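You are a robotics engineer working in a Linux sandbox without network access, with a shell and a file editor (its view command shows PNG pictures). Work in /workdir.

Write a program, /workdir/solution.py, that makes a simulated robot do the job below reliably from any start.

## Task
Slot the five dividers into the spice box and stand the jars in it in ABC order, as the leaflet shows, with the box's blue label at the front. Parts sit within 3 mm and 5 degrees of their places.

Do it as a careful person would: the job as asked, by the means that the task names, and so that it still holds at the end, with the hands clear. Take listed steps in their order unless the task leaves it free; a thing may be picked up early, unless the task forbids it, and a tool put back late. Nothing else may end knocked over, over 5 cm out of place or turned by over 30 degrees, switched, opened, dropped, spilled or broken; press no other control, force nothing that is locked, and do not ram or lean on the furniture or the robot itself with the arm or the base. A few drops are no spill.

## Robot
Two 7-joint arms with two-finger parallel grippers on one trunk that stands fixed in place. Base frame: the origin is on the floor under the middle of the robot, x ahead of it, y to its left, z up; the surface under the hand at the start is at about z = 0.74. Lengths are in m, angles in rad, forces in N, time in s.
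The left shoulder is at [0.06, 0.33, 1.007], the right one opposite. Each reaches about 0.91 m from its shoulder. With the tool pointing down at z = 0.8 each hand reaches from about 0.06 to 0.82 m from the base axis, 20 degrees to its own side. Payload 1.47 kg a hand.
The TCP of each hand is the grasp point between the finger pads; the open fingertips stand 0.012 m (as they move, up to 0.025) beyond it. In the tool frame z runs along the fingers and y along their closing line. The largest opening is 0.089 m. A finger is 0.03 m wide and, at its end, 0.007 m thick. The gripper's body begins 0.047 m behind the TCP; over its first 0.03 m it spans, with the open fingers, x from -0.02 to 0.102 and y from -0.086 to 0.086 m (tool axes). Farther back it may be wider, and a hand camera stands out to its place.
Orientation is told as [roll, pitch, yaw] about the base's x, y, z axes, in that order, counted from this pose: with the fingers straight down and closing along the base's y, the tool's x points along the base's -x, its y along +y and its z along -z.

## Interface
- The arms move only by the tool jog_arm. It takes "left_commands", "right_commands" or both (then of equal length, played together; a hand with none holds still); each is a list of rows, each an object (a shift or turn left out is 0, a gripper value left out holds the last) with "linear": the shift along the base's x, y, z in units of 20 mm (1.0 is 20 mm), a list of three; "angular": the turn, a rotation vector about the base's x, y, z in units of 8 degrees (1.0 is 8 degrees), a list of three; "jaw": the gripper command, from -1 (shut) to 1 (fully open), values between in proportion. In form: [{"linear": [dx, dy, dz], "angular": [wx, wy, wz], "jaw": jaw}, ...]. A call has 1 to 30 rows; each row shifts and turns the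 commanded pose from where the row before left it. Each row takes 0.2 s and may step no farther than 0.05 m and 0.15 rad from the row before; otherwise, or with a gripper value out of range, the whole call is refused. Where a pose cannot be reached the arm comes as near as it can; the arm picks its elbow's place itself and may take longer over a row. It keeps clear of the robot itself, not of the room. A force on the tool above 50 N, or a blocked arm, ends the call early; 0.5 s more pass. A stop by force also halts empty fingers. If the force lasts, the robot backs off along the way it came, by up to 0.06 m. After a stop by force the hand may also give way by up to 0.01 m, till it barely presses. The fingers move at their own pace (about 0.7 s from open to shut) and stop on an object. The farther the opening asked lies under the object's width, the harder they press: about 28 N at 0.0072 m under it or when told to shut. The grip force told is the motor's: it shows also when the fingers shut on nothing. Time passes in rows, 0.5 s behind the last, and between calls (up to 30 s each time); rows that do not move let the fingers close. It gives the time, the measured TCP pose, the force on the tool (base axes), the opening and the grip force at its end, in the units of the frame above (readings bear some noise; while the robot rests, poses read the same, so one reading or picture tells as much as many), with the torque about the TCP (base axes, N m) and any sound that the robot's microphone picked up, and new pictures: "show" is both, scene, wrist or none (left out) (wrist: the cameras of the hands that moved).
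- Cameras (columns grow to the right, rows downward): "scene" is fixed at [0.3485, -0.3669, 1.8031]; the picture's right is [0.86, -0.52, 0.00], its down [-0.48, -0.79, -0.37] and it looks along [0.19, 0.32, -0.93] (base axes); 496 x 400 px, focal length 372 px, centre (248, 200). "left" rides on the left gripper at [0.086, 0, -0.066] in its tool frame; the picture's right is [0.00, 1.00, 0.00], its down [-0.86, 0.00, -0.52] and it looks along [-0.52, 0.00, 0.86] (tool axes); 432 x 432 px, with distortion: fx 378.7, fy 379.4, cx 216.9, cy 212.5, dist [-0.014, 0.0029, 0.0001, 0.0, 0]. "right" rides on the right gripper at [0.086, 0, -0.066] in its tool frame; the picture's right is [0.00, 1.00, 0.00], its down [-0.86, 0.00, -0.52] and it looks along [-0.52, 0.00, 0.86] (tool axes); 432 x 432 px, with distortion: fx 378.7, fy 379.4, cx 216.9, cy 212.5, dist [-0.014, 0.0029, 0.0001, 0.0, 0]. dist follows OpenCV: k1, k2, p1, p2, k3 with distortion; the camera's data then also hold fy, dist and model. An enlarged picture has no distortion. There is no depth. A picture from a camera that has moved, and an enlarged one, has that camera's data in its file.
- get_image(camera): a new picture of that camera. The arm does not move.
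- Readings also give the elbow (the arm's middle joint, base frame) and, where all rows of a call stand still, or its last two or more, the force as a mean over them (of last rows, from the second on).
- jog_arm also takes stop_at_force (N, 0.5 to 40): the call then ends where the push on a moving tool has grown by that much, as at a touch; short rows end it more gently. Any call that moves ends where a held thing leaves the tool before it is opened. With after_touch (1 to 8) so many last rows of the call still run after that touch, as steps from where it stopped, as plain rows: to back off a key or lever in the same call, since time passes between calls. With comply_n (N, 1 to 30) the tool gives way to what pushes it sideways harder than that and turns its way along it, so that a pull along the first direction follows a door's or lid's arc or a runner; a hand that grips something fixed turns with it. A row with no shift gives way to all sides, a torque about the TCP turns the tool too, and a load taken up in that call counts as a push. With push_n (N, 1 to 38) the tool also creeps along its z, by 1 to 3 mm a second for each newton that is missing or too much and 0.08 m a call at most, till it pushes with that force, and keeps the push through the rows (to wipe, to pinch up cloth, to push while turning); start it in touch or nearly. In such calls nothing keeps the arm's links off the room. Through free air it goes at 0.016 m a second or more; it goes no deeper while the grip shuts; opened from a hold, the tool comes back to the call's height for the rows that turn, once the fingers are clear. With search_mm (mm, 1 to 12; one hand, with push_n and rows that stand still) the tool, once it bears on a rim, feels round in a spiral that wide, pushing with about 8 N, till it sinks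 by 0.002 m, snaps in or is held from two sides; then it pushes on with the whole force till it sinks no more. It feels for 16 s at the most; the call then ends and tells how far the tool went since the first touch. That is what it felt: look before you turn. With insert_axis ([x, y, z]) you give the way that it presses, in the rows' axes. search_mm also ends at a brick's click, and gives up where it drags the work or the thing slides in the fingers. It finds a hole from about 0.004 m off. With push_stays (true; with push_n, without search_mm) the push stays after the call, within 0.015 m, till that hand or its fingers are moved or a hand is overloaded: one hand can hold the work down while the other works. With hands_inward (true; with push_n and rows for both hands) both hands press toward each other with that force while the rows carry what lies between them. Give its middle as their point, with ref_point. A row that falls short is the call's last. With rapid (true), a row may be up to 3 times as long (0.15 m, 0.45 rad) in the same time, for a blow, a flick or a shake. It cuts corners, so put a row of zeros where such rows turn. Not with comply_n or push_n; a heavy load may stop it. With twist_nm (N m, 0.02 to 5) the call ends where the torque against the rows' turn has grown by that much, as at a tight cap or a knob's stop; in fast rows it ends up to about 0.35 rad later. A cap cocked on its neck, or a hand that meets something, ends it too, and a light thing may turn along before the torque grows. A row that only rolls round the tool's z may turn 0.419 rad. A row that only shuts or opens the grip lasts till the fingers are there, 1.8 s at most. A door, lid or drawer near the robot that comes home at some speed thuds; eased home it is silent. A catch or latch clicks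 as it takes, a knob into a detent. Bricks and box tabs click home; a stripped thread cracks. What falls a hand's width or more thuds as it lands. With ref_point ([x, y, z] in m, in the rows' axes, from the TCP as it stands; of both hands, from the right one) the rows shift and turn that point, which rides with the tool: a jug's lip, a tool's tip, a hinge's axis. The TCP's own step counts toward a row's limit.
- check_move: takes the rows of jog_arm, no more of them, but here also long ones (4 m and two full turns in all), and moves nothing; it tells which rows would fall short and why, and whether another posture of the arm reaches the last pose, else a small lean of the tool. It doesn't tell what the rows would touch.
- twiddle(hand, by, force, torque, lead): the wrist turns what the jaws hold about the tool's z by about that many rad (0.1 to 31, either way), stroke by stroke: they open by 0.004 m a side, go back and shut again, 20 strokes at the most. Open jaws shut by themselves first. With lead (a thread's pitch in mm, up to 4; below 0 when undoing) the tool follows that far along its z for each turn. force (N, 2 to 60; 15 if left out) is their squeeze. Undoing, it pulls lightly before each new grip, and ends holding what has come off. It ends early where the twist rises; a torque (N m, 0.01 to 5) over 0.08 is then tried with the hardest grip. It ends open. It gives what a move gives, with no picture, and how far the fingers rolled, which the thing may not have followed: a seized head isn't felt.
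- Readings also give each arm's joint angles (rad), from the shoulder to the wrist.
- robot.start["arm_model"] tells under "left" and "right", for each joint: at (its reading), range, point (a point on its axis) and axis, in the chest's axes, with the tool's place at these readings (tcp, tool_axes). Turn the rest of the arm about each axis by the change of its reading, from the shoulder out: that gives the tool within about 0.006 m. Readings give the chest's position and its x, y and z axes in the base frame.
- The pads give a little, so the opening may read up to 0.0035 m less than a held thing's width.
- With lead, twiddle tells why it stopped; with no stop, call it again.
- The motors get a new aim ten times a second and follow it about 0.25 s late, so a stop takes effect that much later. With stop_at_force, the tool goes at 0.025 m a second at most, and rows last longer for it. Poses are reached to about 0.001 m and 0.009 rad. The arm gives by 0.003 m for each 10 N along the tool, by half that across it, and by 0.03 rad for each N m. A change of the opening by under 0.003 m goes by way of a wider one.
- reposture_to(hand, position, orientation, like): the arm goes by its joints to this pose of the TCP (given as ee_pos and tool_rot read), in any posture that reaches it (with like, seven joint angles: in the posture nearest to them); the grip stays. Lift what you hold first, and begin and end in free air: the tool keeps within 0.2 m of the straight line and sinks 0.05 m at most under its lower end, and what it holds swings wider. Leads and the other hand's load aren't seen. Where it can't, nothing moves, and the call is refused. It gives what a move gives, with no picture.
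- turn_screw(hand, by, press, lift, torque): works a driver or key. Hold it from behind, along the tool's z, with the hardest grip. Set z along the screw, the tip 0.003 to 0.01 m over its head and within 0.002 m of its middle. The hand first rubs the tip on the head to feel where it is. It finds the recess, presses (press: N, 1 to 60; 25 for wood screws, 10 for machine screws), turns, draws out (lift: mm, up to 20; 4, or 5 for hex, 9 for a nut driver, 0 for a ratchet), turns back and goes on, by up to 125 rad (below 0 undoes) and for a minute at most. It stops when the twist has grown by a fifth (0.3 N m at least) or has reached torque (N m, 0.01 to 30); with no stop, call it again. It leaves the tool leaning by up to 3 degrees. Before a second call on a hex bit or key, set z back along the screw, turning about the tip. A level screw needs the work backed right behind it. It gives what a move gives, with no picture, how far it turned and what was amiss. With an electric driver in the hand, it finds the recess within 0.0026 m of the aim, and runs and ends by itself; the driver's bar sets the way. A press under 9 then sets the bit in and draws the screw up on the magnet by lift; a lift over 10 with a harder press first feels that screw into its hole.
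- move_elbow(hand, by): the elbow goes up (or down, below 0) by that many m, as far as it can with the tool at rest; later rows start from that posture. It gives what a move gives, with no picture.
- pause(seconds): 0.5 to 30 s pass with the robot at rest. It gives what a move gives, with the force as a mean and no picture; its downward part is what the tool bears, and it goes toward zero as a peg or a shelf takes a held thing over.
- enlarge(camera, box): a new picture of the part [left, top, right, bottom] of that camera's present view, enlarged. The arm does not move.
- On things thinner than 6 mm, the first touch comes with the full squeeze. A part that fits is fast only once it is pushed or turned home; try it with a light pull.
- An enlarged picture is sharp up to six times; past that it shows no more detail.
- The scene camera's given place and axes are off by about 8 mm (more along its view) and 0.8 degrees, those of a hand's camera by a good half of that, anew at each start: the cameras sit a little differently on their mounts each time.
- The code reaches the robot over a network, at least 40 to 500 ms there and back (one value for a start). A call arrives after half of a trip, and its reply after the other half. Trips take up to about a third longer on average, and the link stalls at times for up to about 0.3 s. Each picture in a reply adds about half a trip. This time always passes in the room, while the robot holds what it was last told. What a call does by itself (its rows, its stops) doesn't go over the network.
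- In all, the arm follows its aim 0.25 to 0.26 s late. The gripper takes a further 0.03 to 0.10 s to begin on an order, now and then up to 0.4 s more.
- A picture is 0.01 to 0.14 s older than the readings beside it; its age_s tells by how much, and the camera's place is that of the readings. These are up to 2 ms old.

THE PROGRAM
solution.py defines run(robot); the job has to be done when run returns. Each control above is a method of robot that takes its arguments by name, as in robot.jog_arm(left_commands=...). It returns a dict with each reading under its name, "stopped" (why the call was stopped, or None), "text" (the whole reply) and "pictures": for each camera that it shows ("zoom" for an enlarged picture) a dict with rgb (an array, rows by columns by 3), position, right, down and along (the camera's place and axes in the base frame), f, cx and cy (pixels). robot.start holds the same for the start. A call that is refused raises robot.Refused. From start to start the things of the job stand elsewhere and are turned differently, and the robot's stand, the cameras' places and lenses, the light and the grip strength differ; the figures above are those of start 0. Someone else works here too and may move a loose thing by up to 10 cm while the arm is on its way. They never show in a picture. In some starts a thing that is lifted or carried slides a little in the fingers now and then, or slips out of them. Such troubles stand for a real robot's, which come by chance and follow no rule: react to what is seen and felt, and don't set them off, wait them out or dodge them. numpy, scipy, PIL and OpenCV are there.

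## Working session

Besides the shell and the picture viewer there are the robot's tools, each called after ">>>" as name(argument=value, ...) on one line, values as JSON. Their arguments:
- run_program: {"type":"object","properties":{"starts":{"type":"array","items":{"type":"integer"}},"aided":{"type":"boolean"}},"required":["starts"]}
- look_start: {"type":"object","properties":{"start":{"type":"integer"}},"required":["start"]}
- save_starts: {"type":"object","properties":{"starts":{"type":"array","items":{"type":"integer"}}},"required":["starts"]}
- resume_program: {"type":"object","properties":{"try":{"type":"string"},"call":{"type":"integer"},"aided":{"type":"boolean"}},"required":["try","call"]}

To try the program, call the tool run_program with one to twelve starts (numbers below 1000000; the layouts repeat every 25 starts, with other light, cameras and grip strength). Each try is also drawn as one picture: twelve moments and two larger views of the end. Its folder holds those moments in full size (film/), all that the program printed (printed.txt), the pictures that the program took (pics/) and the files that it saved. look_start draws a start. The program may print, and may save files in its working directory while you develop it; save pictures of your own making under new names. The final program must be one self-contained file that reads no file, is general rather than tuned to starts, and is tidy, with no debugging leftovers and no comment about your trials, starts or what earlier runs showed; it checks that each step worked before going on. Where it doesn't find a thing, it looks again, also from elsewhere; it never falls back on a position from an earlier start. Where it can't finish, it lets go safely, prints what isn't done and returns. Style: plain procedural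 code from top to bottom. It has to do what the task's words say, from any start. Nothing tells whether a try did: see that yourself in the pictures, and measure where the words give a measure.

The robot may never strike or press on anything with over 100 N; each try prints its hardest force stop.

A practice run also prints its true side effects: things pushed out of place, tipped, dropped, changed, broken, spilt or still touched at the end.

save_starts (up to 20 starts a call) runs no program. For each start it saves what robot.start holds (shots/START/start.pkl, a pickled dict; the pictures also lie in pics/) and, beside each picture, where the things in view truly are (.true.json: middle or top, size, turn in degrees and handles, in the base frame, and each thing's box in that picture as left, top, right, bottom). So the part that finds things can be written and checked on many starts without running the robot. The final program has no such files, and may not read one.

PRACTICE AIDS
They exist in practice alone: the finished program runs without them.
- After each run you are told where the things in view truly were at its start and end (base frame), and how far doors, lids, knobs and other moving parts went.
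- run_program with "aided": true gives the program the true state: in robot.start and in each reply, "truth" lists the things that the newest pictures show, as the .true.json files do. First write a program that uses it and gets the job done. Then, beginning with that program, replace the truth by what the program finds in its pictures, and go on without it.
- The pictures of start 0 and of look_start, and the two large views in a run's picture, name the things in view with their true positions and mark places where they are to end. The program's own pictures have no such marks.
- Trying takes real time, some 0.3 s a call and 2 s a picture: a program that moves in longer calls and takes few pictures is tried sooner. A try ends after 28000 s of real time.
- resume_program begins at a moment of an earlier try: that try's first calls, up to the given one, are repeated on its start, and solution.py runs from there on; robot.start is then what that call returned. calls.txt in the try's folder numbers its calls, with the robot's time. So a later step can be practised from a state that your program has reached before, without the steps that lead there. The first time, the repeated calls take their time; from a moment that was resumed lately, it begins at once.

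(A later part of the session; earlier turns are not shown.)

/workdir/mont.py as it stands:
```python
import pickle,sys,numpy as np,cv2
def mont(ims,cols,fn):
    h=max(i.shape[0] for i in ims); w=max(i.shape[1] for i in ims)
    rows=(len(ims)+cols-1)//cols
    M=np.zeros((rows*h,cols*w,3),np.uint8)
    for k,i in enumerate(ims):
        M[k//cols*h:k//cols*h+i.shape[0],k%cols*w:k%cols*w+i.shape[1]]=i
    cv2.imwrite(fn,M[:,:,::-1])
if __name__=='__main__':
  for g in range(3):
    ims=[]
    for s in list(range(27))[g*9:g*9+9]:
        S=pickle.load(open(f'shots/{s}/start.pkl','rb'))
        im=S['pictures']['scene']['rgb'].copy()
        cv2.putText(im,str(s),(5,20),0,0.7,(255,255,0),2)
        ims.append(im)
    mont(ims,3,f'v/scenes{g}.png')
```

```bash
cd /workdir && ls runs && ls runs/016* && cat lib.py ed.py dv.py t10.py truthlib.py && grep -v settle runs/016*/notes.txt | cut -c1-220
```

```text
002_start1
004_start26
005_start26
006_start26
007_start26
008_start26
009_start26
010_start26
011_start2
011_start3
011_start4
011_start5
012_start11
012_start13
012_start15
012_start17
012_start18
012_start6
012_start7
012_start9
013_start26
014_start0
014_start12
014_start17
014_start4
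015_start1
016_start0
016_start1
016_start17
016_start2
runs/016_start0:
calls.txt
film
film.png
log.pkl
notes.txt
pics
printed.txt
solution.py

runs/016_start1:
calls.txt
film
film.png
log.pkl
notes.txt
pics
printed.txt
solution.py

runs/016_start17:
calls.txt
film
film.png
log.pkl
notes.txt
pics
printed.txt
solution.py

runs/016_start2:
calls.txt
film
film.png
log.pkl
notes.txt
pics
printed.txt
solution.py
import glob,sys
_src=''.join(open(f).read() for f in sorted(glob.glob('/workdir/src/[a-z]_*.py')))
exec(compile(_src,'src','exec'))
import pickle
def logs(pattern):
    return {int(f.split('_start')[1].split('/')[0]):pickle.load(open(f,'rb')) for f in sorted(glob.glob(f'/workdir/runs/{pattern}/log.pkl'))}
note=lambda *a:print(*a)
def load(run):
    d=pickle.load(open(f'/workdir/runs/{run}/log.pkl','rb')); state.update(d['state']); state['prints']=lid_prints(); return d
def getview(d,i,snap=True):
    v=d['views'][i]
    if snap: state.update(v['snap'])
    return make_view(v['hand'],v,v['opening'],v['held'])
def sub(f,*pairs):
    p='/workdir/src/'+f+'.py'; s=open(p).read()
    for a,b in zip(pairs[::2],pairs[1::2]):
        assert a in s,(f,a); s=s.replace(a,b)
    open(p,'w').write(s)
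def swap(f,start,end,new):
    p='/workdir/src/'+f+'.py'; s=open(p).read()
    i=s.index(start); j=len(s) if end is None else s.index(end,i+1)
    open(p,'w').write(s[:i]+new+s[j:])
import pickle,sys,cv2,numpy as np
from mont import mont
d=pickle.load(open(sys.argv[1]+'/log.pkl','rb'))
cols=int(sys.argv[2]); sc=float(sys.argv[3])
idx=[int(a) for a in sys.argv[4:]] or range(len(d['views']))
ims=[]
for i in idx:
    v=d['views'][i]; im=cv2.resize(v['rgb'],None,fx=sc,fy=sc,interpolation=cv2.INTER_AREA if sc<1 else cv2.INTER_CUBIC).copy()
    cv2.putText(im,f"{i} {v['tag'][:14]} {v['hand'][0]}",(4,14),0,0.5,(255,255,0),1); ims.append(im)
mont(ims,cols,'v/a.png')
from lib import *
from truthlib import layout
def setup(s):
    T=layout(s); b=[t for t in T if t['name']=='spice box'][0]; P=lambda t:np.r_[t['centre'][:2],math.radians(t['yaw'])]
    D=[t for t in T if 'divider' in t['name']]
    rack=np.r_[np.mean([t['centre'][:2] for t in D],0),math.radians(D[0]['yaw'])]
    G=table_grid(0)
    state.update(box=P(b),rack=rack,fitted=[],racked={k: combine(rack, (0, (k - 2) * RACK_PITCH, 0)) for k in range(5)},jars={t['name'].split()[0]:P(t) for t in T if 'jar' in t['name']},heights=np.full(G.shape[:2],TABLE),surface=(G[...,0]>0.30)&(G[...,1]<0.56)&(G[...,0]<0.95))
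if __name__=='__main__':
  setup(12)
  for key in (3,4):
    for pitch in (0,0.25,0.45,0.6):
        axes=tool_axes(0,pitch*toward(0)[:2]); grasp=(RACKED_TOP-0.008)*UP-0.012*axes[:,2],axes
        print(key,pitch,[np.linalg.norm(wrist_span('right',*on_thing(state['racked'][key],grasp,r))).round(3) for r in (0,0.05,0.085)],room(on_thing(state['racked'][key],grasp),0.028,obstacles(key)).round(4))
  for s,n in ((12,'fennel'),(4,'pepper')):
    setup(s)
    for h in SHOULDER:
      for tilt in (45,58,66):
        r=sorted((np.linalg.norm(wrist_span(h,*on_jar(state['jars'][n],g))).round(3),np.linalg.norm(wrist_span(h,*carried(on_jar(state['jars'][n],g),g))).round(3),wrist_bend(h,*on_jar(state['jars'][n],g)).__round__(2),room(on_jar(state['jars'][n],g),0.055,obstacles(n)).round(3)) for g in jar_grasps(math.radians(tilt)))[:2]
        print(s,n,state['jars'][n],h,tilt,np.array(r).tolist())
import json,pickle,numpy as np
def layout(s):
    T={}
    for c in ['scene','left','right']:
        for t in json.load(open(f'/workdir/shots/{s}/pics/000_{c}.true.json'))['things']:
            T[(t['name'],tuple(t['centre']))]=t
    return list(T.values())
runs/016_start0/notes.txt:[38 c16 v6] spot box 0.83 [ 0.628 -0.132 -0.471]
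runs/016_start0/notes.txt:[56 c22 v9] calibrated right 1.0 [ 0.6232 -0.1284 -0.4639] [-1.   3.4  3.7 -5.4 -5.3 -3.5  0.4]
runs/016_start0/notes.txt:[78 c29 v12] calibrated left 1.0 [ 0.6232 -0.1291 -0.4639] [-0.4 -1.5 -4.   4.8 -4.3 -2.2  1. ]
runs/016_start0/notes.txt:[78 c29 v12] label 0.0 1.0
runs/016_start0/notes.txt:[78 c29 v12] rack 0.76 [ 0.568 -0.42  -1.78 ]
runs/016_start0/notes.txt:[78 c29 v12] jars {'ginger': [0.534, 0.058, 3.049], 'dill': [0.632, 0.079, -1.634], 'nutmeg': [0.43, 0.131, -1.9], 'salt': [0.619, 0.151, -2.109], 'thyme': [0.544, 0.173, -1.021], 'pepper': [0.7
runs/016_start0/notes.txt:[78 c29 v12] slide [ 0.623 -0.129  2.678] [ 0.425 -0.11   4.712] 48 right [0.118 0.    0.795] []
runs/016_start0/notes.txt:[115 c39 v13] box right [  2.8   1.4 -11.8]
runs/016_start0/notes.txt:[116 c41 v14] box right [ 0.3  0.4 -0.1]
runs/016_start0/notes.txt:[120 c43 v15] divider 1 [ 0.5274 -0.4101 -1.7733] [-1.5  1.5  7. ]
runs/016_start0/notes.txt:[127 c46 v15] gripped 0.005 [-0.2, 0.5, -0.1] [0.02, -0.04, -0.03]
runs/016_start0/notes.txt:[146 c57 v17] lowered 0.0 0.0 [-0.5 -0.2 10.2] [-0.17 -0.17  0.1 ] [-0.6, -0.8, 1.2] [-0.01, 0.03, 0.0]
runs/016_start0/notes.txt:[160 c63 v17] pressed [-0.8 -0.8]
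runs/016_start0/notes.txt:[164 c65 v18] box right [-0.1 -0.1  0.1]
runs/016_start0/notes.txt:[168 c67 v19] divider 3 [ 0.6056 -0.4263 -1.7732] [-1.6  2.   7.1]
runs/016_start0/notes.txt:[176 c70 v19] gripped 0.0045 [-0.3, -0.4, 0.2] [0.01, 0.0, -0.02]
runs/016_start0/notes.txt:[196 c81 v21] lowered 0.0 0.0 [-0.5 -0.1  6.1] [ 0.    0.29 -0.02] [0.8, 0.0, -0.1] [-0.01, 0.0, -0.02]
runs/016_start0/notes.txt:[209 c87 v21] pressed [-0.8 -0.7]
runs/016_start0/notes.txt:[214 c89 v22] box right [0. 0. 0.]
runs/016_start0/notes.txt:[217 c91 v23] divider 0 [ 0.4879 -0.4021 -1.7734] [-1.8  1.3  6.9]
runs/016_start0/notes.txt:[227 c96 v23] gripped 0.0047 [0.2, 0.4, 0.3] [0.03, 0.02, 0.0]
runs/016_start0/notes.txt:[247 c107 v25] lowered 0.0 0.0 [-0.1 -0.2  6.2] [-0.51  0.12  0.07] [-0.2, -0.1, -0.6] [0.0, -0.04, 0.0]
runs/016_start0/notes.txt:[260 c113 v25] pressed [-0.7 -0.8]
runs/016_start0/notes.txt:[264 c115 v26] box right [ 0.1 -0.1  0.4]
runs/016_start0/notes.txt:[267 c117 v27] divider 2 [ 0.5659 -0.4184 -1.7734] [-2.1  1.6  6.8]
runs/016_start0/notes.txt:[275 c120 v27] gripped 0.0046 [0.0, -0.3, 0.5] [0.0, 0.02, 0.02]
runs/016_start0/notes.txt:[294 c131 v29] lowered 0.0 0.0 [-0.4 -0.2  6. ] [ 0.11 -0.   -0.  ] [-0.4, -0.1, 0.3] [-0.05, -0.07, 0.01]
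runs/016_start0/notes.txt:[308 c137 v29] pressed [-0.7 -0.8]
runs/016_start0/notes.txt:[311 c139 v30] box right [ 0.   0.1 -0.2]
runs/016_start0/notes.txt:[315 c141 v31] divider 4 [ 0.6446 -0.4344 -1.7734] [-1.7  2.3  6.8]
runs/016_start0/notes.txt:[323 c144 v31] gripped 0.005 [0.6, -0.4, 0.6] [-0.03, -0.04, -0.02]
runs/016_start0/notes.txt:[342 c155 v33] lowered 0.0 0.0 [-0.7 -0.4  6.1] [-0.12 -0.11  0.06] [0.3, -0.2, 0.3] [0.03, 0.05, -0.11]
runs/016_start0/notes.txt:[355 c161 v33] pressed [-0.8 -0.7]
runs/016_start0/notes.txt:[365 c164 v34] box left [-0.3 -0.6 -0.6]
runs/016_start0/notes.txt:[369 c166 v35] take anise left [ 0.639  0.228 -1.816] -29.0 0.0 {'anise': 0.88} [-54.1  43.8 -39.4]
runs/016_start0/notes.txt:[376 c170 v37] take anise left [ 0.585  0.272 -1.854] -31.0 0.0 {'anise': 0.87, 'chilli': 0.83} [ 0.1  0.2 -5.4]
runs/016_start0/notes.txt:[397 c179 v37] set anise [0.5 0.6 0.3] [-0.8, 0.4, 0.9] 0.0423
runs/016_start0/notes.txt:[401 c182 v38] stood anise 0.88 [-0.7  0.3] 0.2
runs/016_start0/notes.txt:[401 c182 v38] aside basil left [ 0.68   0.22  -0.829]
runs/016_start0/notes.txt:[405 c184 v39] take basil left [ 0.808  0.103 -1.829] -15.0 30.0 {'basil': 0.79} [0.2 0.5 5.6]
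runs/016_start0/notes.txt:[426 c193 v39] set basil [ 0.2 -0.1  1.7] [0.7, 0.4, 0.2] 0.0422
runs/016_start0/notes.txt:[430 c196 v40] stood basil 0.91 [-0.3  0. ] -11.8
runs/016_start0/notes.txt:[435 c198 v41] take basil left [ 0.68   0.22  -1.035] -29.0 0.0 {'basil': 0.85} [ 0.8 -0.5 10.1]
runs/016_start0/notes.txt:[457 c208 v41] set basil [ 0.1 -0.6  0.1] [-0.2, 0.0, 0.1] 0.0424
runs/016_start0/notes.txt:[461 c211 v42] stood basil 0.85 [0.5 0.4] 0.1
runs/016_start0/notes.txt:[465 c213 v43] take chilli left [ 0.545  0.303 -1.512] -57.0 0.0 {'chilli': 0.78} [ 0.5 -0.  -1.2]
runs/016_start0/notes.txt:[488 c223 v43] set chilli [ 0.6 -0.3 -0.2] [-0.4, -0.9, 0.4] 0.0424
runs/016_start0/notes.txt:[492 c226 v44] stood chilli 0.83 [0.3 0.9] 0.0
runs/016_start0/notes.txt:[496 c228 v45] take dill left [ 0.632  0.078 -1.64 ] -64.0 0.0 {'dill': 0.8} [ 0.3 -0.6  2.6]
runs/016_start0/notes.txt:[516 c236 v45] set dill [ 0.2  0.1 -0.1] [-0.7, 0.1, 0.0] 0.0424
runs/016_start0/notes.txt:[519 c239 v46] stood dill 0.84 [-0.6 -0.6] 0.1
runs/016_start0/notes.txt:[525 c241 v47] take fennel left [ 0.757  0.314 -1.198] -9.0 0.0 {'mace': 0.71, 'fennel': 0.81} [0.2 0.  6.1]
runs/016_start0/notes.txt:[545 c248 v47] set fennel [ 0.1 -0.7 -0. ] [0.2, -0.5, -0.4] 0.0419
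runs/016_start0/notes.txt:[548 c251 v48] stood fennel 0.84 [0.4 0.1] 1.6
runs/016_start0/notes.txt:[559 c254 v49] take ginger right [0.534 0.058 3.049] -50.0 0.0 {'ginger': 0.78} [-0.3 -0.6 -0.5]
runs/016_start0/notes.txt:[578 c261 v49] set ginger [ 0.   1.  -0.1] [0.1, -0.5, 0.2] 0.0428
runs/016_start0/notes.txt:[581 c264 v50] stood ginger 0.62 [-1.3  0.8] 0.9
runs/016_start0/notes.txt:[590 c267 v51] take mace left [ 0.66   0.309 -1.288] -29.0 0.0 {'mace': 0.64} [ 0.6 -0.   2.2]
runs/016_start0/notes.txt:[603 c271 v51]   travel missed left [ 0.428 -0.138  0.912] 0.033 [3.061, -1.126, -1.599, 1.557, -1.133, 1.555, 0.688]
runs/016_start0/notes.txt:[608 c276 v51] set mace [15.7 28.  77.9] [0.9, 0.3, 0.3] 0.0427
runs/016_start0/notes.txt:[614 c280 v52]   travel missed left [ 0.417 -0.08   1.059] 0.036 [2.494, -1.101, -1.094, 2.044, -1.293, 1.309, 0.749]
runs/016_start0/notes.txt:[644 c297 v60] Not done: the mace jar was not found
runs/016_start0/notes.txt:[648 c298 v60] real time 485
runs/016_start1/notes.txt:[37 c16 v6] spot box 0.91 [ 0.612 -0.112 -1.518]
runs/016_start1/notes.txt:[53 c22 v9] calibrated right 1.0 [ 0.6197 -0.1054 -1.5322] [-3.4 -8.4 -5.6  5.3 -0.4 -0.5  0.3]
runs/016_start1/notes.txt:[74 c29 v12] calibrated left 1.0 [ 0.6197 -0.105  -1.5322] [-1.9 -0.1  5.  11.6  4.5 -0.9  1.1]
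runs/016_start1/notes.txt:[91 c33 v13]   travel missed right [ 0.751 -0.129  0.998] 0.004 [0.239, 0.738, -0.065, 0.981, 0.325, 1.215, -0.375]
runs/016_start1/notes.txt:[92 c35 v14] label 1.0 0.0
runs/016_start1/notes.txt:[92 c35 v14] rack 0.73 [ 0.504 -0.38  -2.042]
runs/016_start1/notes.txt:[92 c35 v14] jars {'ginger': [0.457, 0.026, -1.424], 'dill': [0.644, 0.066, -1.914], 'pepper': [0.712, 0.074, -1.804], 'salt': [0.569, 0.079, -1.673], 'nutmeg': [0.474, 0.182, -1.14], 'thyme': [
runs/016_start1/notes.txt:[92 c35 v14] slide [ 0.62  -0.105 -1.532] [ 0.455 -0.08  -1.571] 15 right [-0.    -0.09   0.795] ['ginger']
runs/016_start1/notes.txt:[92 c35 v14] aside ginger left [ 0.62   0.16  -1.424]
runs/016_start1/notes.txt:[104 c38 v15] take ginger left [ 0.457  0.026 -1.424] -37.0 0.0 {'ginger': 0.79} [ -0.5   0.3 -10.9]
runs/016_start1/notes.txt:[120 c44 v15] set ginger [-0.5 -0.3  0.1] [0.8, 1.1, -0.8] 0.0428
runs/016_start1/notes.txt:[124 c47 v16] stood ginger 0.8 [ 0.4 -0.4] -0.2
runs/016_start1/notes.txt:[124 c47 v16] slide [ 0.62  -0.105 -1.532] [ 0.455 -0.08  -1.571] 15 right [-0.    -0.09   0.795] []
runs/016_start1/notes.txt:[150 c56 v17] box right [-0.3 -0.6 -3.7]
runs/016_start1/notes.txt:[151 c58 v18] box right [-0.   0.   0.1]
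runs/016_start1/notes.txt:[154 c60 v19] divider 1 [ 0.4663 -0.3622 -2.0518] [-2.  -0.4 -9.8]
runs/016_start1/notes.txt:[162 c64 v19] gripped 0.0051 [-0.2, -0.7, -0.5] [0.0, -0.01, 0.0]
runs/016_start1/notes.txt:[180 c75 v21] lowered 0.0 0.0 [-0.  -0.1  6.1] [0.06 0.11 0.02] [0.2, -0.6, -0.6] [-0.09, 0.02, 0.02]
runs/016_start1/notes.txt:[194 c81 v21] pressed [-0.6 -0.8]
runs/016_start1/notes.txt:[198 c83 v22] box right [ 0.1 -0.1  0.2]
runs/016_start1/notes.txt:[201 c85 v23] divider 3 [ 0.5373 -0.3993 -2.0521] [ -2.4  -1.2 -10.1]
runs/016_start1/notes.txt:[209 c89 v23] gripped 0.0046 [-0.5, 0.5, 0.5] [0.02, 0.02, -0.03]
runs/016_start1/notes.txt:[227 c100 v25] lowered 0.0 0.0 [-0.5  0.7  6.1] [-0.    0.    0.07] [0.0, -0.2, -0.3] [0.03, 0.01, -0.01]
runs/016_start1/notes.txt:[240 c106 v25] pressed [-0.7 -0.6]
runs/016_start1/notes.txt:[244 c108 v26] box right [-0.1  0.2 -0.4]
runs/016_start1/notes.txt:[247 c110 v27] divider 0 [ 0.4311 -0.3435 -2.0518] [-1.7  0.1 -9.8]
runs/016_start1/notes.txt:[255 c114 v27] gripped 0.0049 [-0.2, -0.5, -0.5] [0.0, 0.01, 0.02]
runs/016_start1/notes.txt:[272 c125 v29] lowered 0.0 0.0 [ 0.5 -0.7  8.7] [ 0.4   0.11 -0.22] [0.2, 0.1, 1.0] [-0.01, 0.03, 0.0]
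runs/016_start1/notes.txt:[285 c131 v29] pressed [-0.7 -0.8]
runs/016_start1/notes.txt:[288 c133 v30] box right [0.1 0.2 0.2]
runs/016_start1/notes.txt:[292 c135 v31] divider 2 [ 0.5018 -0.3808 -2.0522] [ -2.2  -0.8 -10.1]
runs/016_start1/notes.txt:[300 c139 v31] gripped 0.0047 [0.0, 0.7, 0.4] [0.0, -0.01, 0.0]
runs/016_start1/notes.txt:[316 c150 v33] lowered 0.0 0.0 [-0.1 -0.3 43.9] [ 0.4  -0.23 -0.4 ] [0.0, -0.2, -0.3] [0.01, 0.02, -0.04]
runs/016_start1/notes.txt:[326 c157 v33] lowered 0.001 0.0 [ 1.4 -0.7  6.4] [-0.12 -0.23  0.11] [-0.2, 0.0, 0.6] [0.0, 0.07, 0.02]
runs/016_start1/notes.txt:[338 c163 v33] pressed [-0.9 -0.9]
runs/016_start1/notes.txt:[342 c165 v34] box right [ 0.  -0.1 -0.3]
runs/016_start1/notes.txt:[345 c167 v35] divider 4 [ 0.5729 -0.4178 -2.052 ] [-2.4 -1.4 -9.9]
runs/016_start1/notes.txt:[353 c171 v35] gripped 0.0049 [-0.5, -0.5, -0.5] [0.04, 0.0, 0.01]
runs/016_start1/notes.txt:[369 c180 v37] lowered 0.0 0.0 [-0.4 -1.   6. ] [0.   0.11 0.02] [-0.3, -0.4, 0.7] [0.0, -0.04, 0.01]
runs/016_start1/notes.txt:[381 c186 v37] pressed [-0.9 -0.8]
runs/016_start1/notes.txt:[390 c189 v38] box left [-0.   0.6 -0. ]
runs/016_start1/notes.txt:[396 c191 v39] take anise left [0.641 0.243 1.421] 66.0 0.0 {'ginger': 0.77, 'anise': 0.78} [ 0.3 -0.1 -1.6]
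runs/016_start1/notes.txt:[417 c199 v39] set anise [-0.1 -0.8  0. ] [-0.2, 0.3, -0.1] 0.0423
runs/016_start1/notes.txt:[420 c202 v40] stood anise 0.82 [ 1.3 -0.1] -0.7
runs/016_start1/notes.txt:[420 c202 v40] aside basil left [ 0.68   0.22  -0.625]
runs/016_start1/notes.txt:[425 c204 v41] take basil left [ 0.759  0.153 -0.625] -21.0 15.0 {'basil': 0.73} [-0.2 -0.1  3. ]
runs/016_start1/notes.txt:[446 c214 v41] set basil [0.4 0.5 0.2] [1.1, 0.4, 0.4] 0.0425
runs/016_start1/notes.txt:[449 c217 v42] stood basil 0.69 [0.2 0. ] 0.1
runs/016_start1/notes.txt:[452 c219 v43] take basil left [ 0.68   0.22  -0.624] -6.0 0.0 {'basil': 0.83} [ 0.2  0.1 -5.8]
runs/016_start1/notes.txt:[472 c228 v43] set basil [-0.9 -0.2  0.1] [-0.3, 0.0, 0.0] 0.0423
runs/016_start1/notes.txt:[475 c231 v44] stood basil 0.83 [ 0.  -0.2] 0.3
runs/016_start1/notes.txt:[479 c233 v45] take chilli left [ 0.481  0.292 -2.442] 10.0 0.0 {'chilli': 0.85} [-0.3  0.   5.8]
runs/016_start1/notes.txt:[498 c240 v45] set chilli [ 0.3 -0.1 -0.1] [-0.1, 0.5, -0.3] 0.0426
runs/016_start1/notes.txt:[501 c243 v46] stood chilli 0.76 [0.  0.6] -0.4
runs/016_start1/notes.txt:[508 c245 v47] take dill left [ 0.644  0.066 -1.914] -110.0 0.0 {'dill': 0.81} [ 0.2  0.6 -3.8]
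runs/016_start1/notes.txt:[525 c252 v47] set dill [0.  0.3 0.1] [-0.3, -0.3, 0.1] 0.0428
runs/016_start1/notes.txt:[529 c255 v48] stood dill 0.76 [-0.8  0. ] 0.0
runs/016_start1/notes.txt:[529 c255 v48] aside fennel left [ 0.68   0.26  -1.043]
runs/016_start1/notes.txt:[534 c257 v49] take fennel left [ 0.816  0.264 -1.043] 0.0 15.0 {'fennel': 0.71} [ 0.  -0.8 -4.5]
runs/016_start1/notes.txt:[552 c265 v49] set fennel [ 0.7 -0.1  0. ] [-0.1, 1.8, 0.2] 0.0423
runs/016_start1/notes.txt:[555 c268 v50] stood fennel 0.62 [0.5 0.3] -0.4
runs/016_start1/notes.txt:[557 c270 v51] take fennel left [ 0.68   0.26  -1.049] -0.0 0.0 {'fennel': 0.89} [0.1 0.2 7.7]
runs/016_start1/notes.txt:[575 c277 v51] set fennel [ 0.2 -0.8  0.2] [0.5, 0.1, 0.2] 0.0425
runs/016_start1/notes.txt:[578 c280 v52] stood fennel 0.74 [1.  0.2] 0.3
runs/016_start1/notes.txt:[582 c282 v53] take ginger left [ 0.62   0.16  -1.428] -37.0 0.0 {'ginger': 0.73, 'thyme': 0.92} [-0.1  0.1  1.6]
runs/016_start1/notes.txt:[600 c290 v53] set ginger [ 1.  -0.6 -0.1] [-0.6, -0.1, -0.5] 0.0429
runs/016_start1/notes.txt:[604 c293 v54] stood ginger 0.68 [0.5 1. ] 0.2
runs/016_start1/notes.txt:[608 c295 v55] take mace left [ 0.603  0.356 -1.532] -133.0 0.0 {'mace': 0.77} [0.2 0.1 5.6]
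runs/016_start1/notes.txt:[627 c302 v55] set mace [ 0.1 -0.5  0. ] [0.2, 0.7, 0.6] 0.043
runs/016_start1/notes.txt:[630 c305 v56] stood mace 0.6 [ 0.2 -0.3] 0.2
runs/016_start1/notes.txt:[643 c308 v57] take nutmeg right [ 0.474  0.182 -1.14 ] 70.0 0.0 {'nutmeg': 0.8} [ 0.3 -0.1 -9.4]
runs/016_start1/notes.txt:[663 c317 v57] set nutmeg [ 0.1  0.4 -0. ] [0.2, 0.1, 1.1] 0.0428
runs/016_start1/notes.txt:[666 c320 v58] stood nutmeg 0.74 [-0.2  0.2] 0.3
runs/016_start1/notes.txt:[676 c323 v59] take pepper left [ 0.712  0.074 -1.804] -28.0 0.0 {'pepper': 0.83} [-0.2  0.1  3.6]
runs/016_start1/notes.txt:[698 c334 v59] set pepper [0.  0.3 0.1] [-0.3, -0.5, 0.0] 0.0424
runs/016_start1/notes.txt:[701 c337 v60] stood pepper 0.86 [0.7 0.5] -0.4
runs/016_start1/notes.txt:[712 c340 v61] take salt right [ 0.569  0.079 -1.673] 39.0 0.0 {} False
runs/016_start1/notes.txt:[727 c345 v63] take salt left [ 0.616  0.158 -1.631] -138.0 0.0 {'salt': 0.8} [-0.1 -0.2  0.5]
runs/016_start1/notes.txt:[733 c349 v63]   STOP jog_arm stopped in row 10 (left hand): the held thing left the tool; the commanded pose is now the measured one
runs/016_start1/notes.txt:[736 c349 v63] lost salt 0.0
runs/016_start1/notes.txt:[747 c355 v65] take salt left [ 0.606  0.169 -1.612] -47.0 0.0 {'salt': 0.72} [-0.2 -0.1 -1.1]
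runs/016_start1/notes.txt:[765 c362 v65] set salt [ 0.8 -0.2 -0.2] [1.5, 0.7, 0.0] 0.0428
runs/016_start1/notes.txt:[768 c365 v66] stood salt 0.75 [0.5 0.8] -0.1
runs/016_start1/notes.txt:[772 c367 v67] take thyme left [ 0.55   0.2   -1.271] -118.0 0.0 {'thyme': 0.82} [-0.8 -0.3 -0.4]
runs/016_start1/notes.txt:[794 c377 v67] set thyme [0. 0. 0.] [0.5, 0.5, 0.1] 0.043
runs/016_start1/notes.txt:[797 c380 v68] stood thyme 0.63 [0. 0.] -0.2
runs/016_start1/notes.txt:[797 c380 v68] aside turmeric left [ 0.68  0.18 -0.79]
runs/016_start1/notes.txt:[803 c382 v69] take turmeric left [ 0.832  0.126 -1.79 ] -13.0 30.0 {'turmeric': 0.6} [ 0.3 -0.6  0.4]
runs/016_start1/notes.txt:[821 c389 v69] set turmeric [0.4 0.1 1. ] [0.2, 0.7, 0.0] 0.0428
runs/016_start1/notes.txt:[831 c396 v72] take turmeric left [ 0.679  0.18  -0.866] -5.0 0.0 {'turmeric': 0.74} [-0.1 -0.7 -0.7]
runs/016_start1/notes.txt:[852 c405 v72] set turmeric [0.2 0.6 0. ] [0.3, 0.3, -0.5] 0.0429
runs/016_start1/notes.txt:[855 c408 v73] stood turmeric 0.55 [-0.4  0. ] -0.2
runs/016_start1/notes.txt:[858 c410 v74] box left [ 0. -0.  0.]
runs/016_start1/notes.txt:[862 c411 v74] real time 654
runs/016_start17/notes.txt:[35 c16 v6] spot box 0.76 [ 0.6    0.012 -3.089]
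runs/016_start17/notes.txt:[50 c22 v9] calibrated right 1.0 [ 0.5986  0.0111 -3.0771] [ 6.8 -1.2  4.1 -6.4 -2.2 -3.7  1.5]
runs/016_start17/notes.txt:[73 c29 v12] calibrated left 1.0 [ 0.5977  0.0109 -3.0771] [-4.6 -0.5  0.  -1.6 -3.5  0.8  1.6]
runs/016_start17/notes.txt:[73 c29 v12] label 1.0 0.0
runs/016_start17/notes.txt:[73 c29 v12] rack 0.59 [ 0.572 -0.26  -2.251]
runs/016_start17/notes.txt:[73 c29 v12] jars {'dill': [0.627, 0.159, -1.976], 'ginger': [0.544, 0.161, -1.663], 'thyme': [0.441, 0.181, -1.85], 'pepper': [0.648, 0.24, -1.755], 'basil': [0.711, 0.289, -1.643], 'salt': [0
runs/016_start17/notes.txt:[73 c29 v12] slide [ 0.598  0.011 -3.077] [ 0.485  0.025 -1.571] 33 right [0.118 0.    0.795] ['ginger', 'thyme']
runs/016_start17/notes.txt:[73 c29 v12] aside ginger left [ 0.54   0.24  -1.663]
runs/016_start17/notes.txt:[82 c31 v13] take ginger left [ 0.544  0.161 -1.663] -20.0 0.0 {'ginger': 0.87} [-1.5 -0.1 -5.5]
runs/016_start17/notes.txt:[100 c40 v13] set ginger [ 0.2 -0.1  0. ] [-0.3, 0.6, 0.0] 0.0425
runs/016_start17/notes.txt:[103 c43 v14] stood ginger 0.84 [-0.7 -0. ] -0.1
runs/016_start17/notes.txt:[103 c43 v14] slide [ 0.598  0.011 -3.077] [ 0.485  0.025 -1.571] 33 right [0.118 0.    0.795] ['thyme']
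runs/016_start17/notes.txt:[103 c43 v14] aside thyme left [ 0.48  0.3  -1.85]
runs/016_start17/notes.txt:[106 c45 v15] take thyme left [ 0.441  0.181 -1.85 ] -16.0 0.0 {'thyme': 0.82} [-2.3 -0.4 -4.9]
runs/016_start17/notes.txt:[124 c53 v15] set thyme [-0.   0.   0.1] [0.0, 0.5, 0.6] 0.0427
runs/016_start17/notes.txt:[127 c56 v16] stood thyme 0.73 [-0.2 -0.3] -0.4
runs/016_start17/notes.txt:[127 c56 v16] slide [ 0.598  0.011 -3.077] [ 0.485  0.025 -1.571] 33 right [0.118 0.    0.795] []
runs/016_start17/notes.txt:[159 c66 v17] box right [  1.3   0.8 -13.5]
runs/016_start17/notes.txt:[160 c68 v18] box right [0.4 0.1 0.1]
runs/016_start17/notes.txt:[166 c72 v20] Not done: a long divider was not found
runs/016_start17/notes.txt:[169 c73 v20] real time 122
runs/016_start2/notes.txt:[37 c16 v6] spot box 0.84 [ 0.692 -0.12  -1.466]
runs/016_start2/notes.txt:[50 c22 v9] calibrated right 1.0 [ 0.6915 -0.1247 -1.4599] [ 4.8  4.1  4.3  7.  -5.8  1.2  0.6]
runs/016_start2/notes.txt:[68 c29 v12] calibrated left 1.0 [ 0.6915 -0.1247 -1.4599] [  2.2  -2.3 -16.6   7.5   0.4   5.5   2.3]
runs/016_start2/notes.txt:[86 c33 v13]   travel missed right [ 0.783 -0.127  1.002] 0.0047 [0.318, 0.744, -0.065, 1.002, 0.035, 1.004, 0.171]
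runs/016_start2/notes.txt:[87 c35 v14] label 1.0 0.5
runs/016_start2/notes.txt:[87 c35 v14] rack 0.85 [ 0.648 -0.428 -1.99 ]
runs/016_start2/notes.txt:[87 c35 v14] jars {'dill': [0.684, 0.073, -1.807], 'salt': [0.608, 0.082, -1.686], 'ginger': [0.534, 0.086, -1.462], 'thyme': [0.562, 0.162, -1.625], 'nutmeg': [0.614, 0.233, -2.12], 'turmeric':
runs/016_start2/notes.txt:[87 c35 v14] slide [ 0.691 -0.125 -1.46 ] [ 0.455 -0.08  -1.571] 22 right [-0.    -0.09   0.795] []
runs/016_start2/notes.txt:[112 c43 v15] box right [-0.1  0.7  2.3]
runs/016_start2/notes.txt:[114 c45 v16] box right [-0. -0.  0.]
runs/016_start2/notes.txt:[117 c47 v17] divider 1 [ 0.6119 -0.4094 -1.9791] [ 0.4  2.3 10.6]
runs/016_start2/notes.txt:[128 c53 v17] gripped 0.0046 [-0.9, 0.2, -0.4] [0.01, 0.03, -0.02]
runs/016_start2/notes.txt:[146 c64 v19] lowered 0.0 0.0 [0.2 0.4 6.3] [-0.    0.11  0.09] [-0.5, -1.0, 1.0] [0.02, -0.01, -0.02]
runs/016_start2/notes.txt:[160 c70 v19] pressed [-0.8 -0.7]
runs/016_start2/notes.txt:[164 c72 v20] box right [ 0.1 -0.1  0. ]
runs/016_start2/notes.txt:[168 c74 v21] divider 3 [ 0.6854 -0.4414 -1.9791] [ 0.9  2.9 10.6]
runs/016_start2/notes.txt:[178 c80 v21] gripped 0.0054 [0.3, 0.3, 0.9] [0.0, -0.02, 0.02]
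runs/016_start2/notes.txt:[195 c91 v23] lowered 0.0 0.0 [-1.6 -0.5 44.8] [-0.   -0.11 -0.2 ] [-0.2, 1.1, -0.6] [0.02, -0.01, -0.01]
runs/016_start2/notes.txt:[204 c98 v23] lowered 0.001 0.0 [ 1.3  0.6 34.5] [0.63 0.12 0.09] [-1.0, 2.4, 0.3] [0.1, 0.01, -0.05]
runs/016_start2/notes.txt:[210 c103 v23] lowered -0.001 0.0 [-1.1  0.2 44.7] [-0.17 -0.   -0.03] [-0.8, 0.4, 0.2] [-0.01, -0.02, 0.01]
runs/016_start2/notes.txt:[215 c105 v23] lowered 0.0 0.001 [-0.2  0.3  5.8] [-0.4  -0.    0.08] [0.6, 0.8, 0.9] [-0.09, -0.02, 0.04]
runs/016_start2/notes.txt:[228 c111 v23] pressed [-0.8 -0.8]
runs/016_start2/notes.txt:[232 c113 v24] box right [-0.  -0.5  0.9]
runs/016_start2/notes.txt:[236 c115 v25] divider 0 [ 0.5752 -0.3937 -1.9795] [ 0.2  1.8 10.2]
runs/016_start2/notes.txt:[246 c121 v25] gripped 0.0048 [-0.4, 1.1, 0.0] [-0.03, 0.03, 0.02]
runs/016_start2/notes.txt:[263 c132 v27] lowered 0.0 0.0 [-0.6  1.3 45.4] [-0.29 -0.   -0.28] [0.1, -0.5, 0.0] [-0.03, 0.03, 0.02]
runs/016_start2/notes.txt:[273 c139 v27] lowered 0.001 0.0 [ 1.3 -0.9  5.8] [ 0.23 -0.12 -0.28] [-0.2, 0.8, -0.3] [-0.02, 0.05, -0.03]
runs/016_start2/notes.txt:[286 c145 v27] pressed [-0.6 -0.9]
runs/016_start2/notes.txt:[289 c147 v28] box right [0.3 0.2 0. ]
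runs/016_start2/notes.txt:[293 c149 v29] divider 2 [ 0.6485 -0.4255 -1.9796] [ 0.5  2.5 10.1]
runs/016_start2/notes.txt:[303 c153 v29] gripped 0.0049 [-0.8, -0.4, 0.0] [-0.01, 0.0, 0.02]
runs/016_start2/notes.txt:[320 c164 v31] lowered 0.0 0.0 [ 0.3 -0.1 35.6] [ 0.   -0.    0.02] [-0.8, -0.6, 0.7] [0.0, 0.0, 0.02]
runs/016_start2/notes.txt:[330 c171 v31] lowered 0.001 0.0 [ 0.8 -0.2  6.1] [ 0.   -0.    0.02] [0.4, 0.3, 0.8] [0.0, -0.01, 0.02]
runs/016_start2/notes.txt:[343 c177 v31] pressed [-0.7 -0.8]
runs/016_start2/notes.txt:[346 c179 v32] box right [-0.1 -0.1 -0.1]
runs/016_start2/notes.txt:[351 c181 v33] divider 4 [ 0.7219 -0.4572 -1.9804] [0.8 3.4 9.3]
runs/016_start2/notes.txt:[359 c185 v33] gripped 0.005 [-0.7, 0.0, 0.8] [0.03, 0.0, -0.03]
runs/016_start2/notes.txt:[377 c196 v35] lowered 0.0 0.0 [ 0.  -0.1  5.7] [-0.11 -0.    0.02] [-0.9, 0.0, 0.4] [-0.01, -0.04, 0.04]
runs/016_start2/notes.txt:[390 c202 v35] pressed [-0.6 -0.9]
runs/016_start2/notes.txt:[400 c204 v35]   travel missed left [ 0.428 -0.051  1.011] 0.0049 [1.066, -0.157, -0.25, 2.3, -0.094, 0.449, 0.079]
runs/016_start2/notes.txt:[401 c206 v36] box left [-0.3  0.2 -0.4]
runs/016_start2/notes.txt:[405 c207 v36]   travel missed left [0.682 0.242 0.865] 0.0043 [0.536, 0.723, -0.562, 1.417, 0.401, 1.119, -0.377]
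runs/016_start2/notes.txt:[406 c209 v37] take anise left [ 0.682  0.242 -1.595] -16.0 0.0 {'anise': 0.89} [-0.8 -0.2  4.8]
runs/016_start2/notes.txt:[426 c218 v37] set anise [-0.1 -0.4 -0.1] [0.6, 0.0, -0.1] 0.0425
runs/016_start2/notes.txt:[429 c221 v38] stood anise 0.93 [0.2 0.1] -0.2
runs/016_start2/notes.txt:[429 c221 v38] aside basil left [ 0.68   0.18  -1.722]
runs/016_start2/notes.txt:[433 c223 v39] take basil left [ 0.803  0.157 -1.722] -24.0 15.0 {'basil': 0.77} [-0.4  0.   8.2]
runs/016_start2/notes.txt:[453 c232 v39] set basil [ 0.8 -0.1  0.3] [0.5, -0.4, -0.5] 0.0424
runs/016_start2/notes.txt:[456 c235 v40] stood basil 0.74 [0.2 0.9] -1.3
runs/016_start2/notes.txt:[460 c237 v41] take basil left [ 0.681  0.18  -1.745] -70.0 0.0 {'basil': 0.78} [-0.2 -0.  22.8]
runs/016_start2/notes.txt:[480 c246 v41] set basil [-0.4 -0.6  0.1] [-0.1, 0.1, -0.2] 0.0426
runs/016_start2/notes.txt:[483 c249 v42] stood basil 0.85 [ 0.6 -0.8] -0.2
runs/016_start2/notes.txt:[488 c251 v43] take chilli left [0.609 0.325 0.817] 47.0 0.0 {'chilli': 0.91} [ 0.7 -0.1  0.5]
runs/016_start2/notes.txt:[512 c262 v43] set chilli [0.6 0.1 0. ] [-0.3, -0.7, 0.3] 0.043
runs/016_start2/notes.txt:[516 c265 v44] stood chilli 0.75 [-0.8  0.7] -0.4
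runs/016_start2/notes.txt:[519 c267 v45] take dill left [ 0.684  0.073 -1.807] -74.0 0.0 {'dill': 0.78} [-0.5 -0.1  5.9]
runs/016_start2/notes.txt:[539 c276 v45] set dill [ 0.2 -0.6  0. ] [0.3, 0.7, 0.6] 0.0421
runs/016_start2/notes.txt:[542 c279 v46] stood dill 0.87 [ 0.7 -0.2] -0.5
runs/016_start2/notes.txt:[542 c279 v46] aside fennel left [ 0.68   0.18  -0.566]
runs/016_start2/notes.txt:[547 c281 v47] take fennel left [ 0.844  0.222 -1.566] -15.0 30.0 {'fennel': 0.65} [ 0.2 -0.3  0.2]
runs/016_start2/notes.txt:[565 c288 v47] set fennel [ 0.9  0.2 -0.1] [0.7, -0.3, -0.1] 0.0424
runs/016_start2/notes.txt:[568 c291 v48] stood fennel 0.58 [0.7 0.7] 1.0
runs/016_start2/notes.txt:[572 c293 v49] take fennel left [ 0.681  0.18  -0.548] 29.0 0.0 {'fennel': 0.74} [ -0.9  -0.9 -21.9]
runs/016_start2/notes.txt:[593 c303 v49] set fennel [ 0.5 -0.6  0.3] [-0.8, 0.3, -0.5] 0.0425
runs/016_start2/notes.txt:[596 c306 v50] stood fennel 0.65 [0.9 0.4] 0.1
runs/016_start2/notes.txt:[599 c308 v51] take ginger left [ 0.534  0.086 -1.462] -39.0 0.0 {'salt': 0.78, 'ginger': 0.75} [-0.5  0.1 -5.9]
runs/016_start2/notes.txt:[615 c314 v51] set ginger [-0.2 -0.3  0. ] [0.1, 0.2, 0.0] 0.0429
runs/016_start2/notes.txt:[618 c317 v52] stood ginger 0.68 [ 0.6 -0.4] -0.2
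runs/016_start2/notes.txt:[623 c319 v53] take mace left [ 0.756  0.315 -1.942] -66.0 0.0 {} False
runs/016_start2/notes.txt:[632 c323 v55] take mace left [ 0.756  0.315 -1.944] -66.0 0.0 {} False
runs/016_start2/notes.txt:[641 c327 v57] take mace left [ 0.756  0.315 -1.946] -67.0 0.0 {} False
runs/016_start2/notes.txt:[650 c331 v59] take mace left [ 0.756  0.315 -1.947] -67.0 0.0 {} False
runs/016_start2/notes.txt:[659 c335 v61] take mace left [ 0.756  0.315 -1.94 ] -66.0 0.0 {} False
runs/016_start2/notes.txt:[668 c339 v63] take mace left [ 0.756  0.315 -1.946] -66.0 0.0 {} False
runs/016_start2/notes.txt:[677 c343 v65] take mace left [ 0.756  0.315 -1.942] -66.0 0.0 {} False
runs/016_start2/notes.txt:[686 c347 v67] take mace left [ 0.756  0.315 -1.943] -66.0 0.0 {} False
runs/016_start2/notes.txt:[694 c351 v69] take mace left [ 0.756  0.315 -1.941] -66.0 0.0 {} False
runs/016_start2/notes.txt:[704 c355 v71] take mace left [ 0.756  0.315 -1.943] -66.0 0.0 {} False
runs/016_start2/notes.txt:[708 c357 v72] Not done: the mace jar could not be stood in its cell
runs/016_start2/notes.txt:[712 c358 v72] real time 538
```

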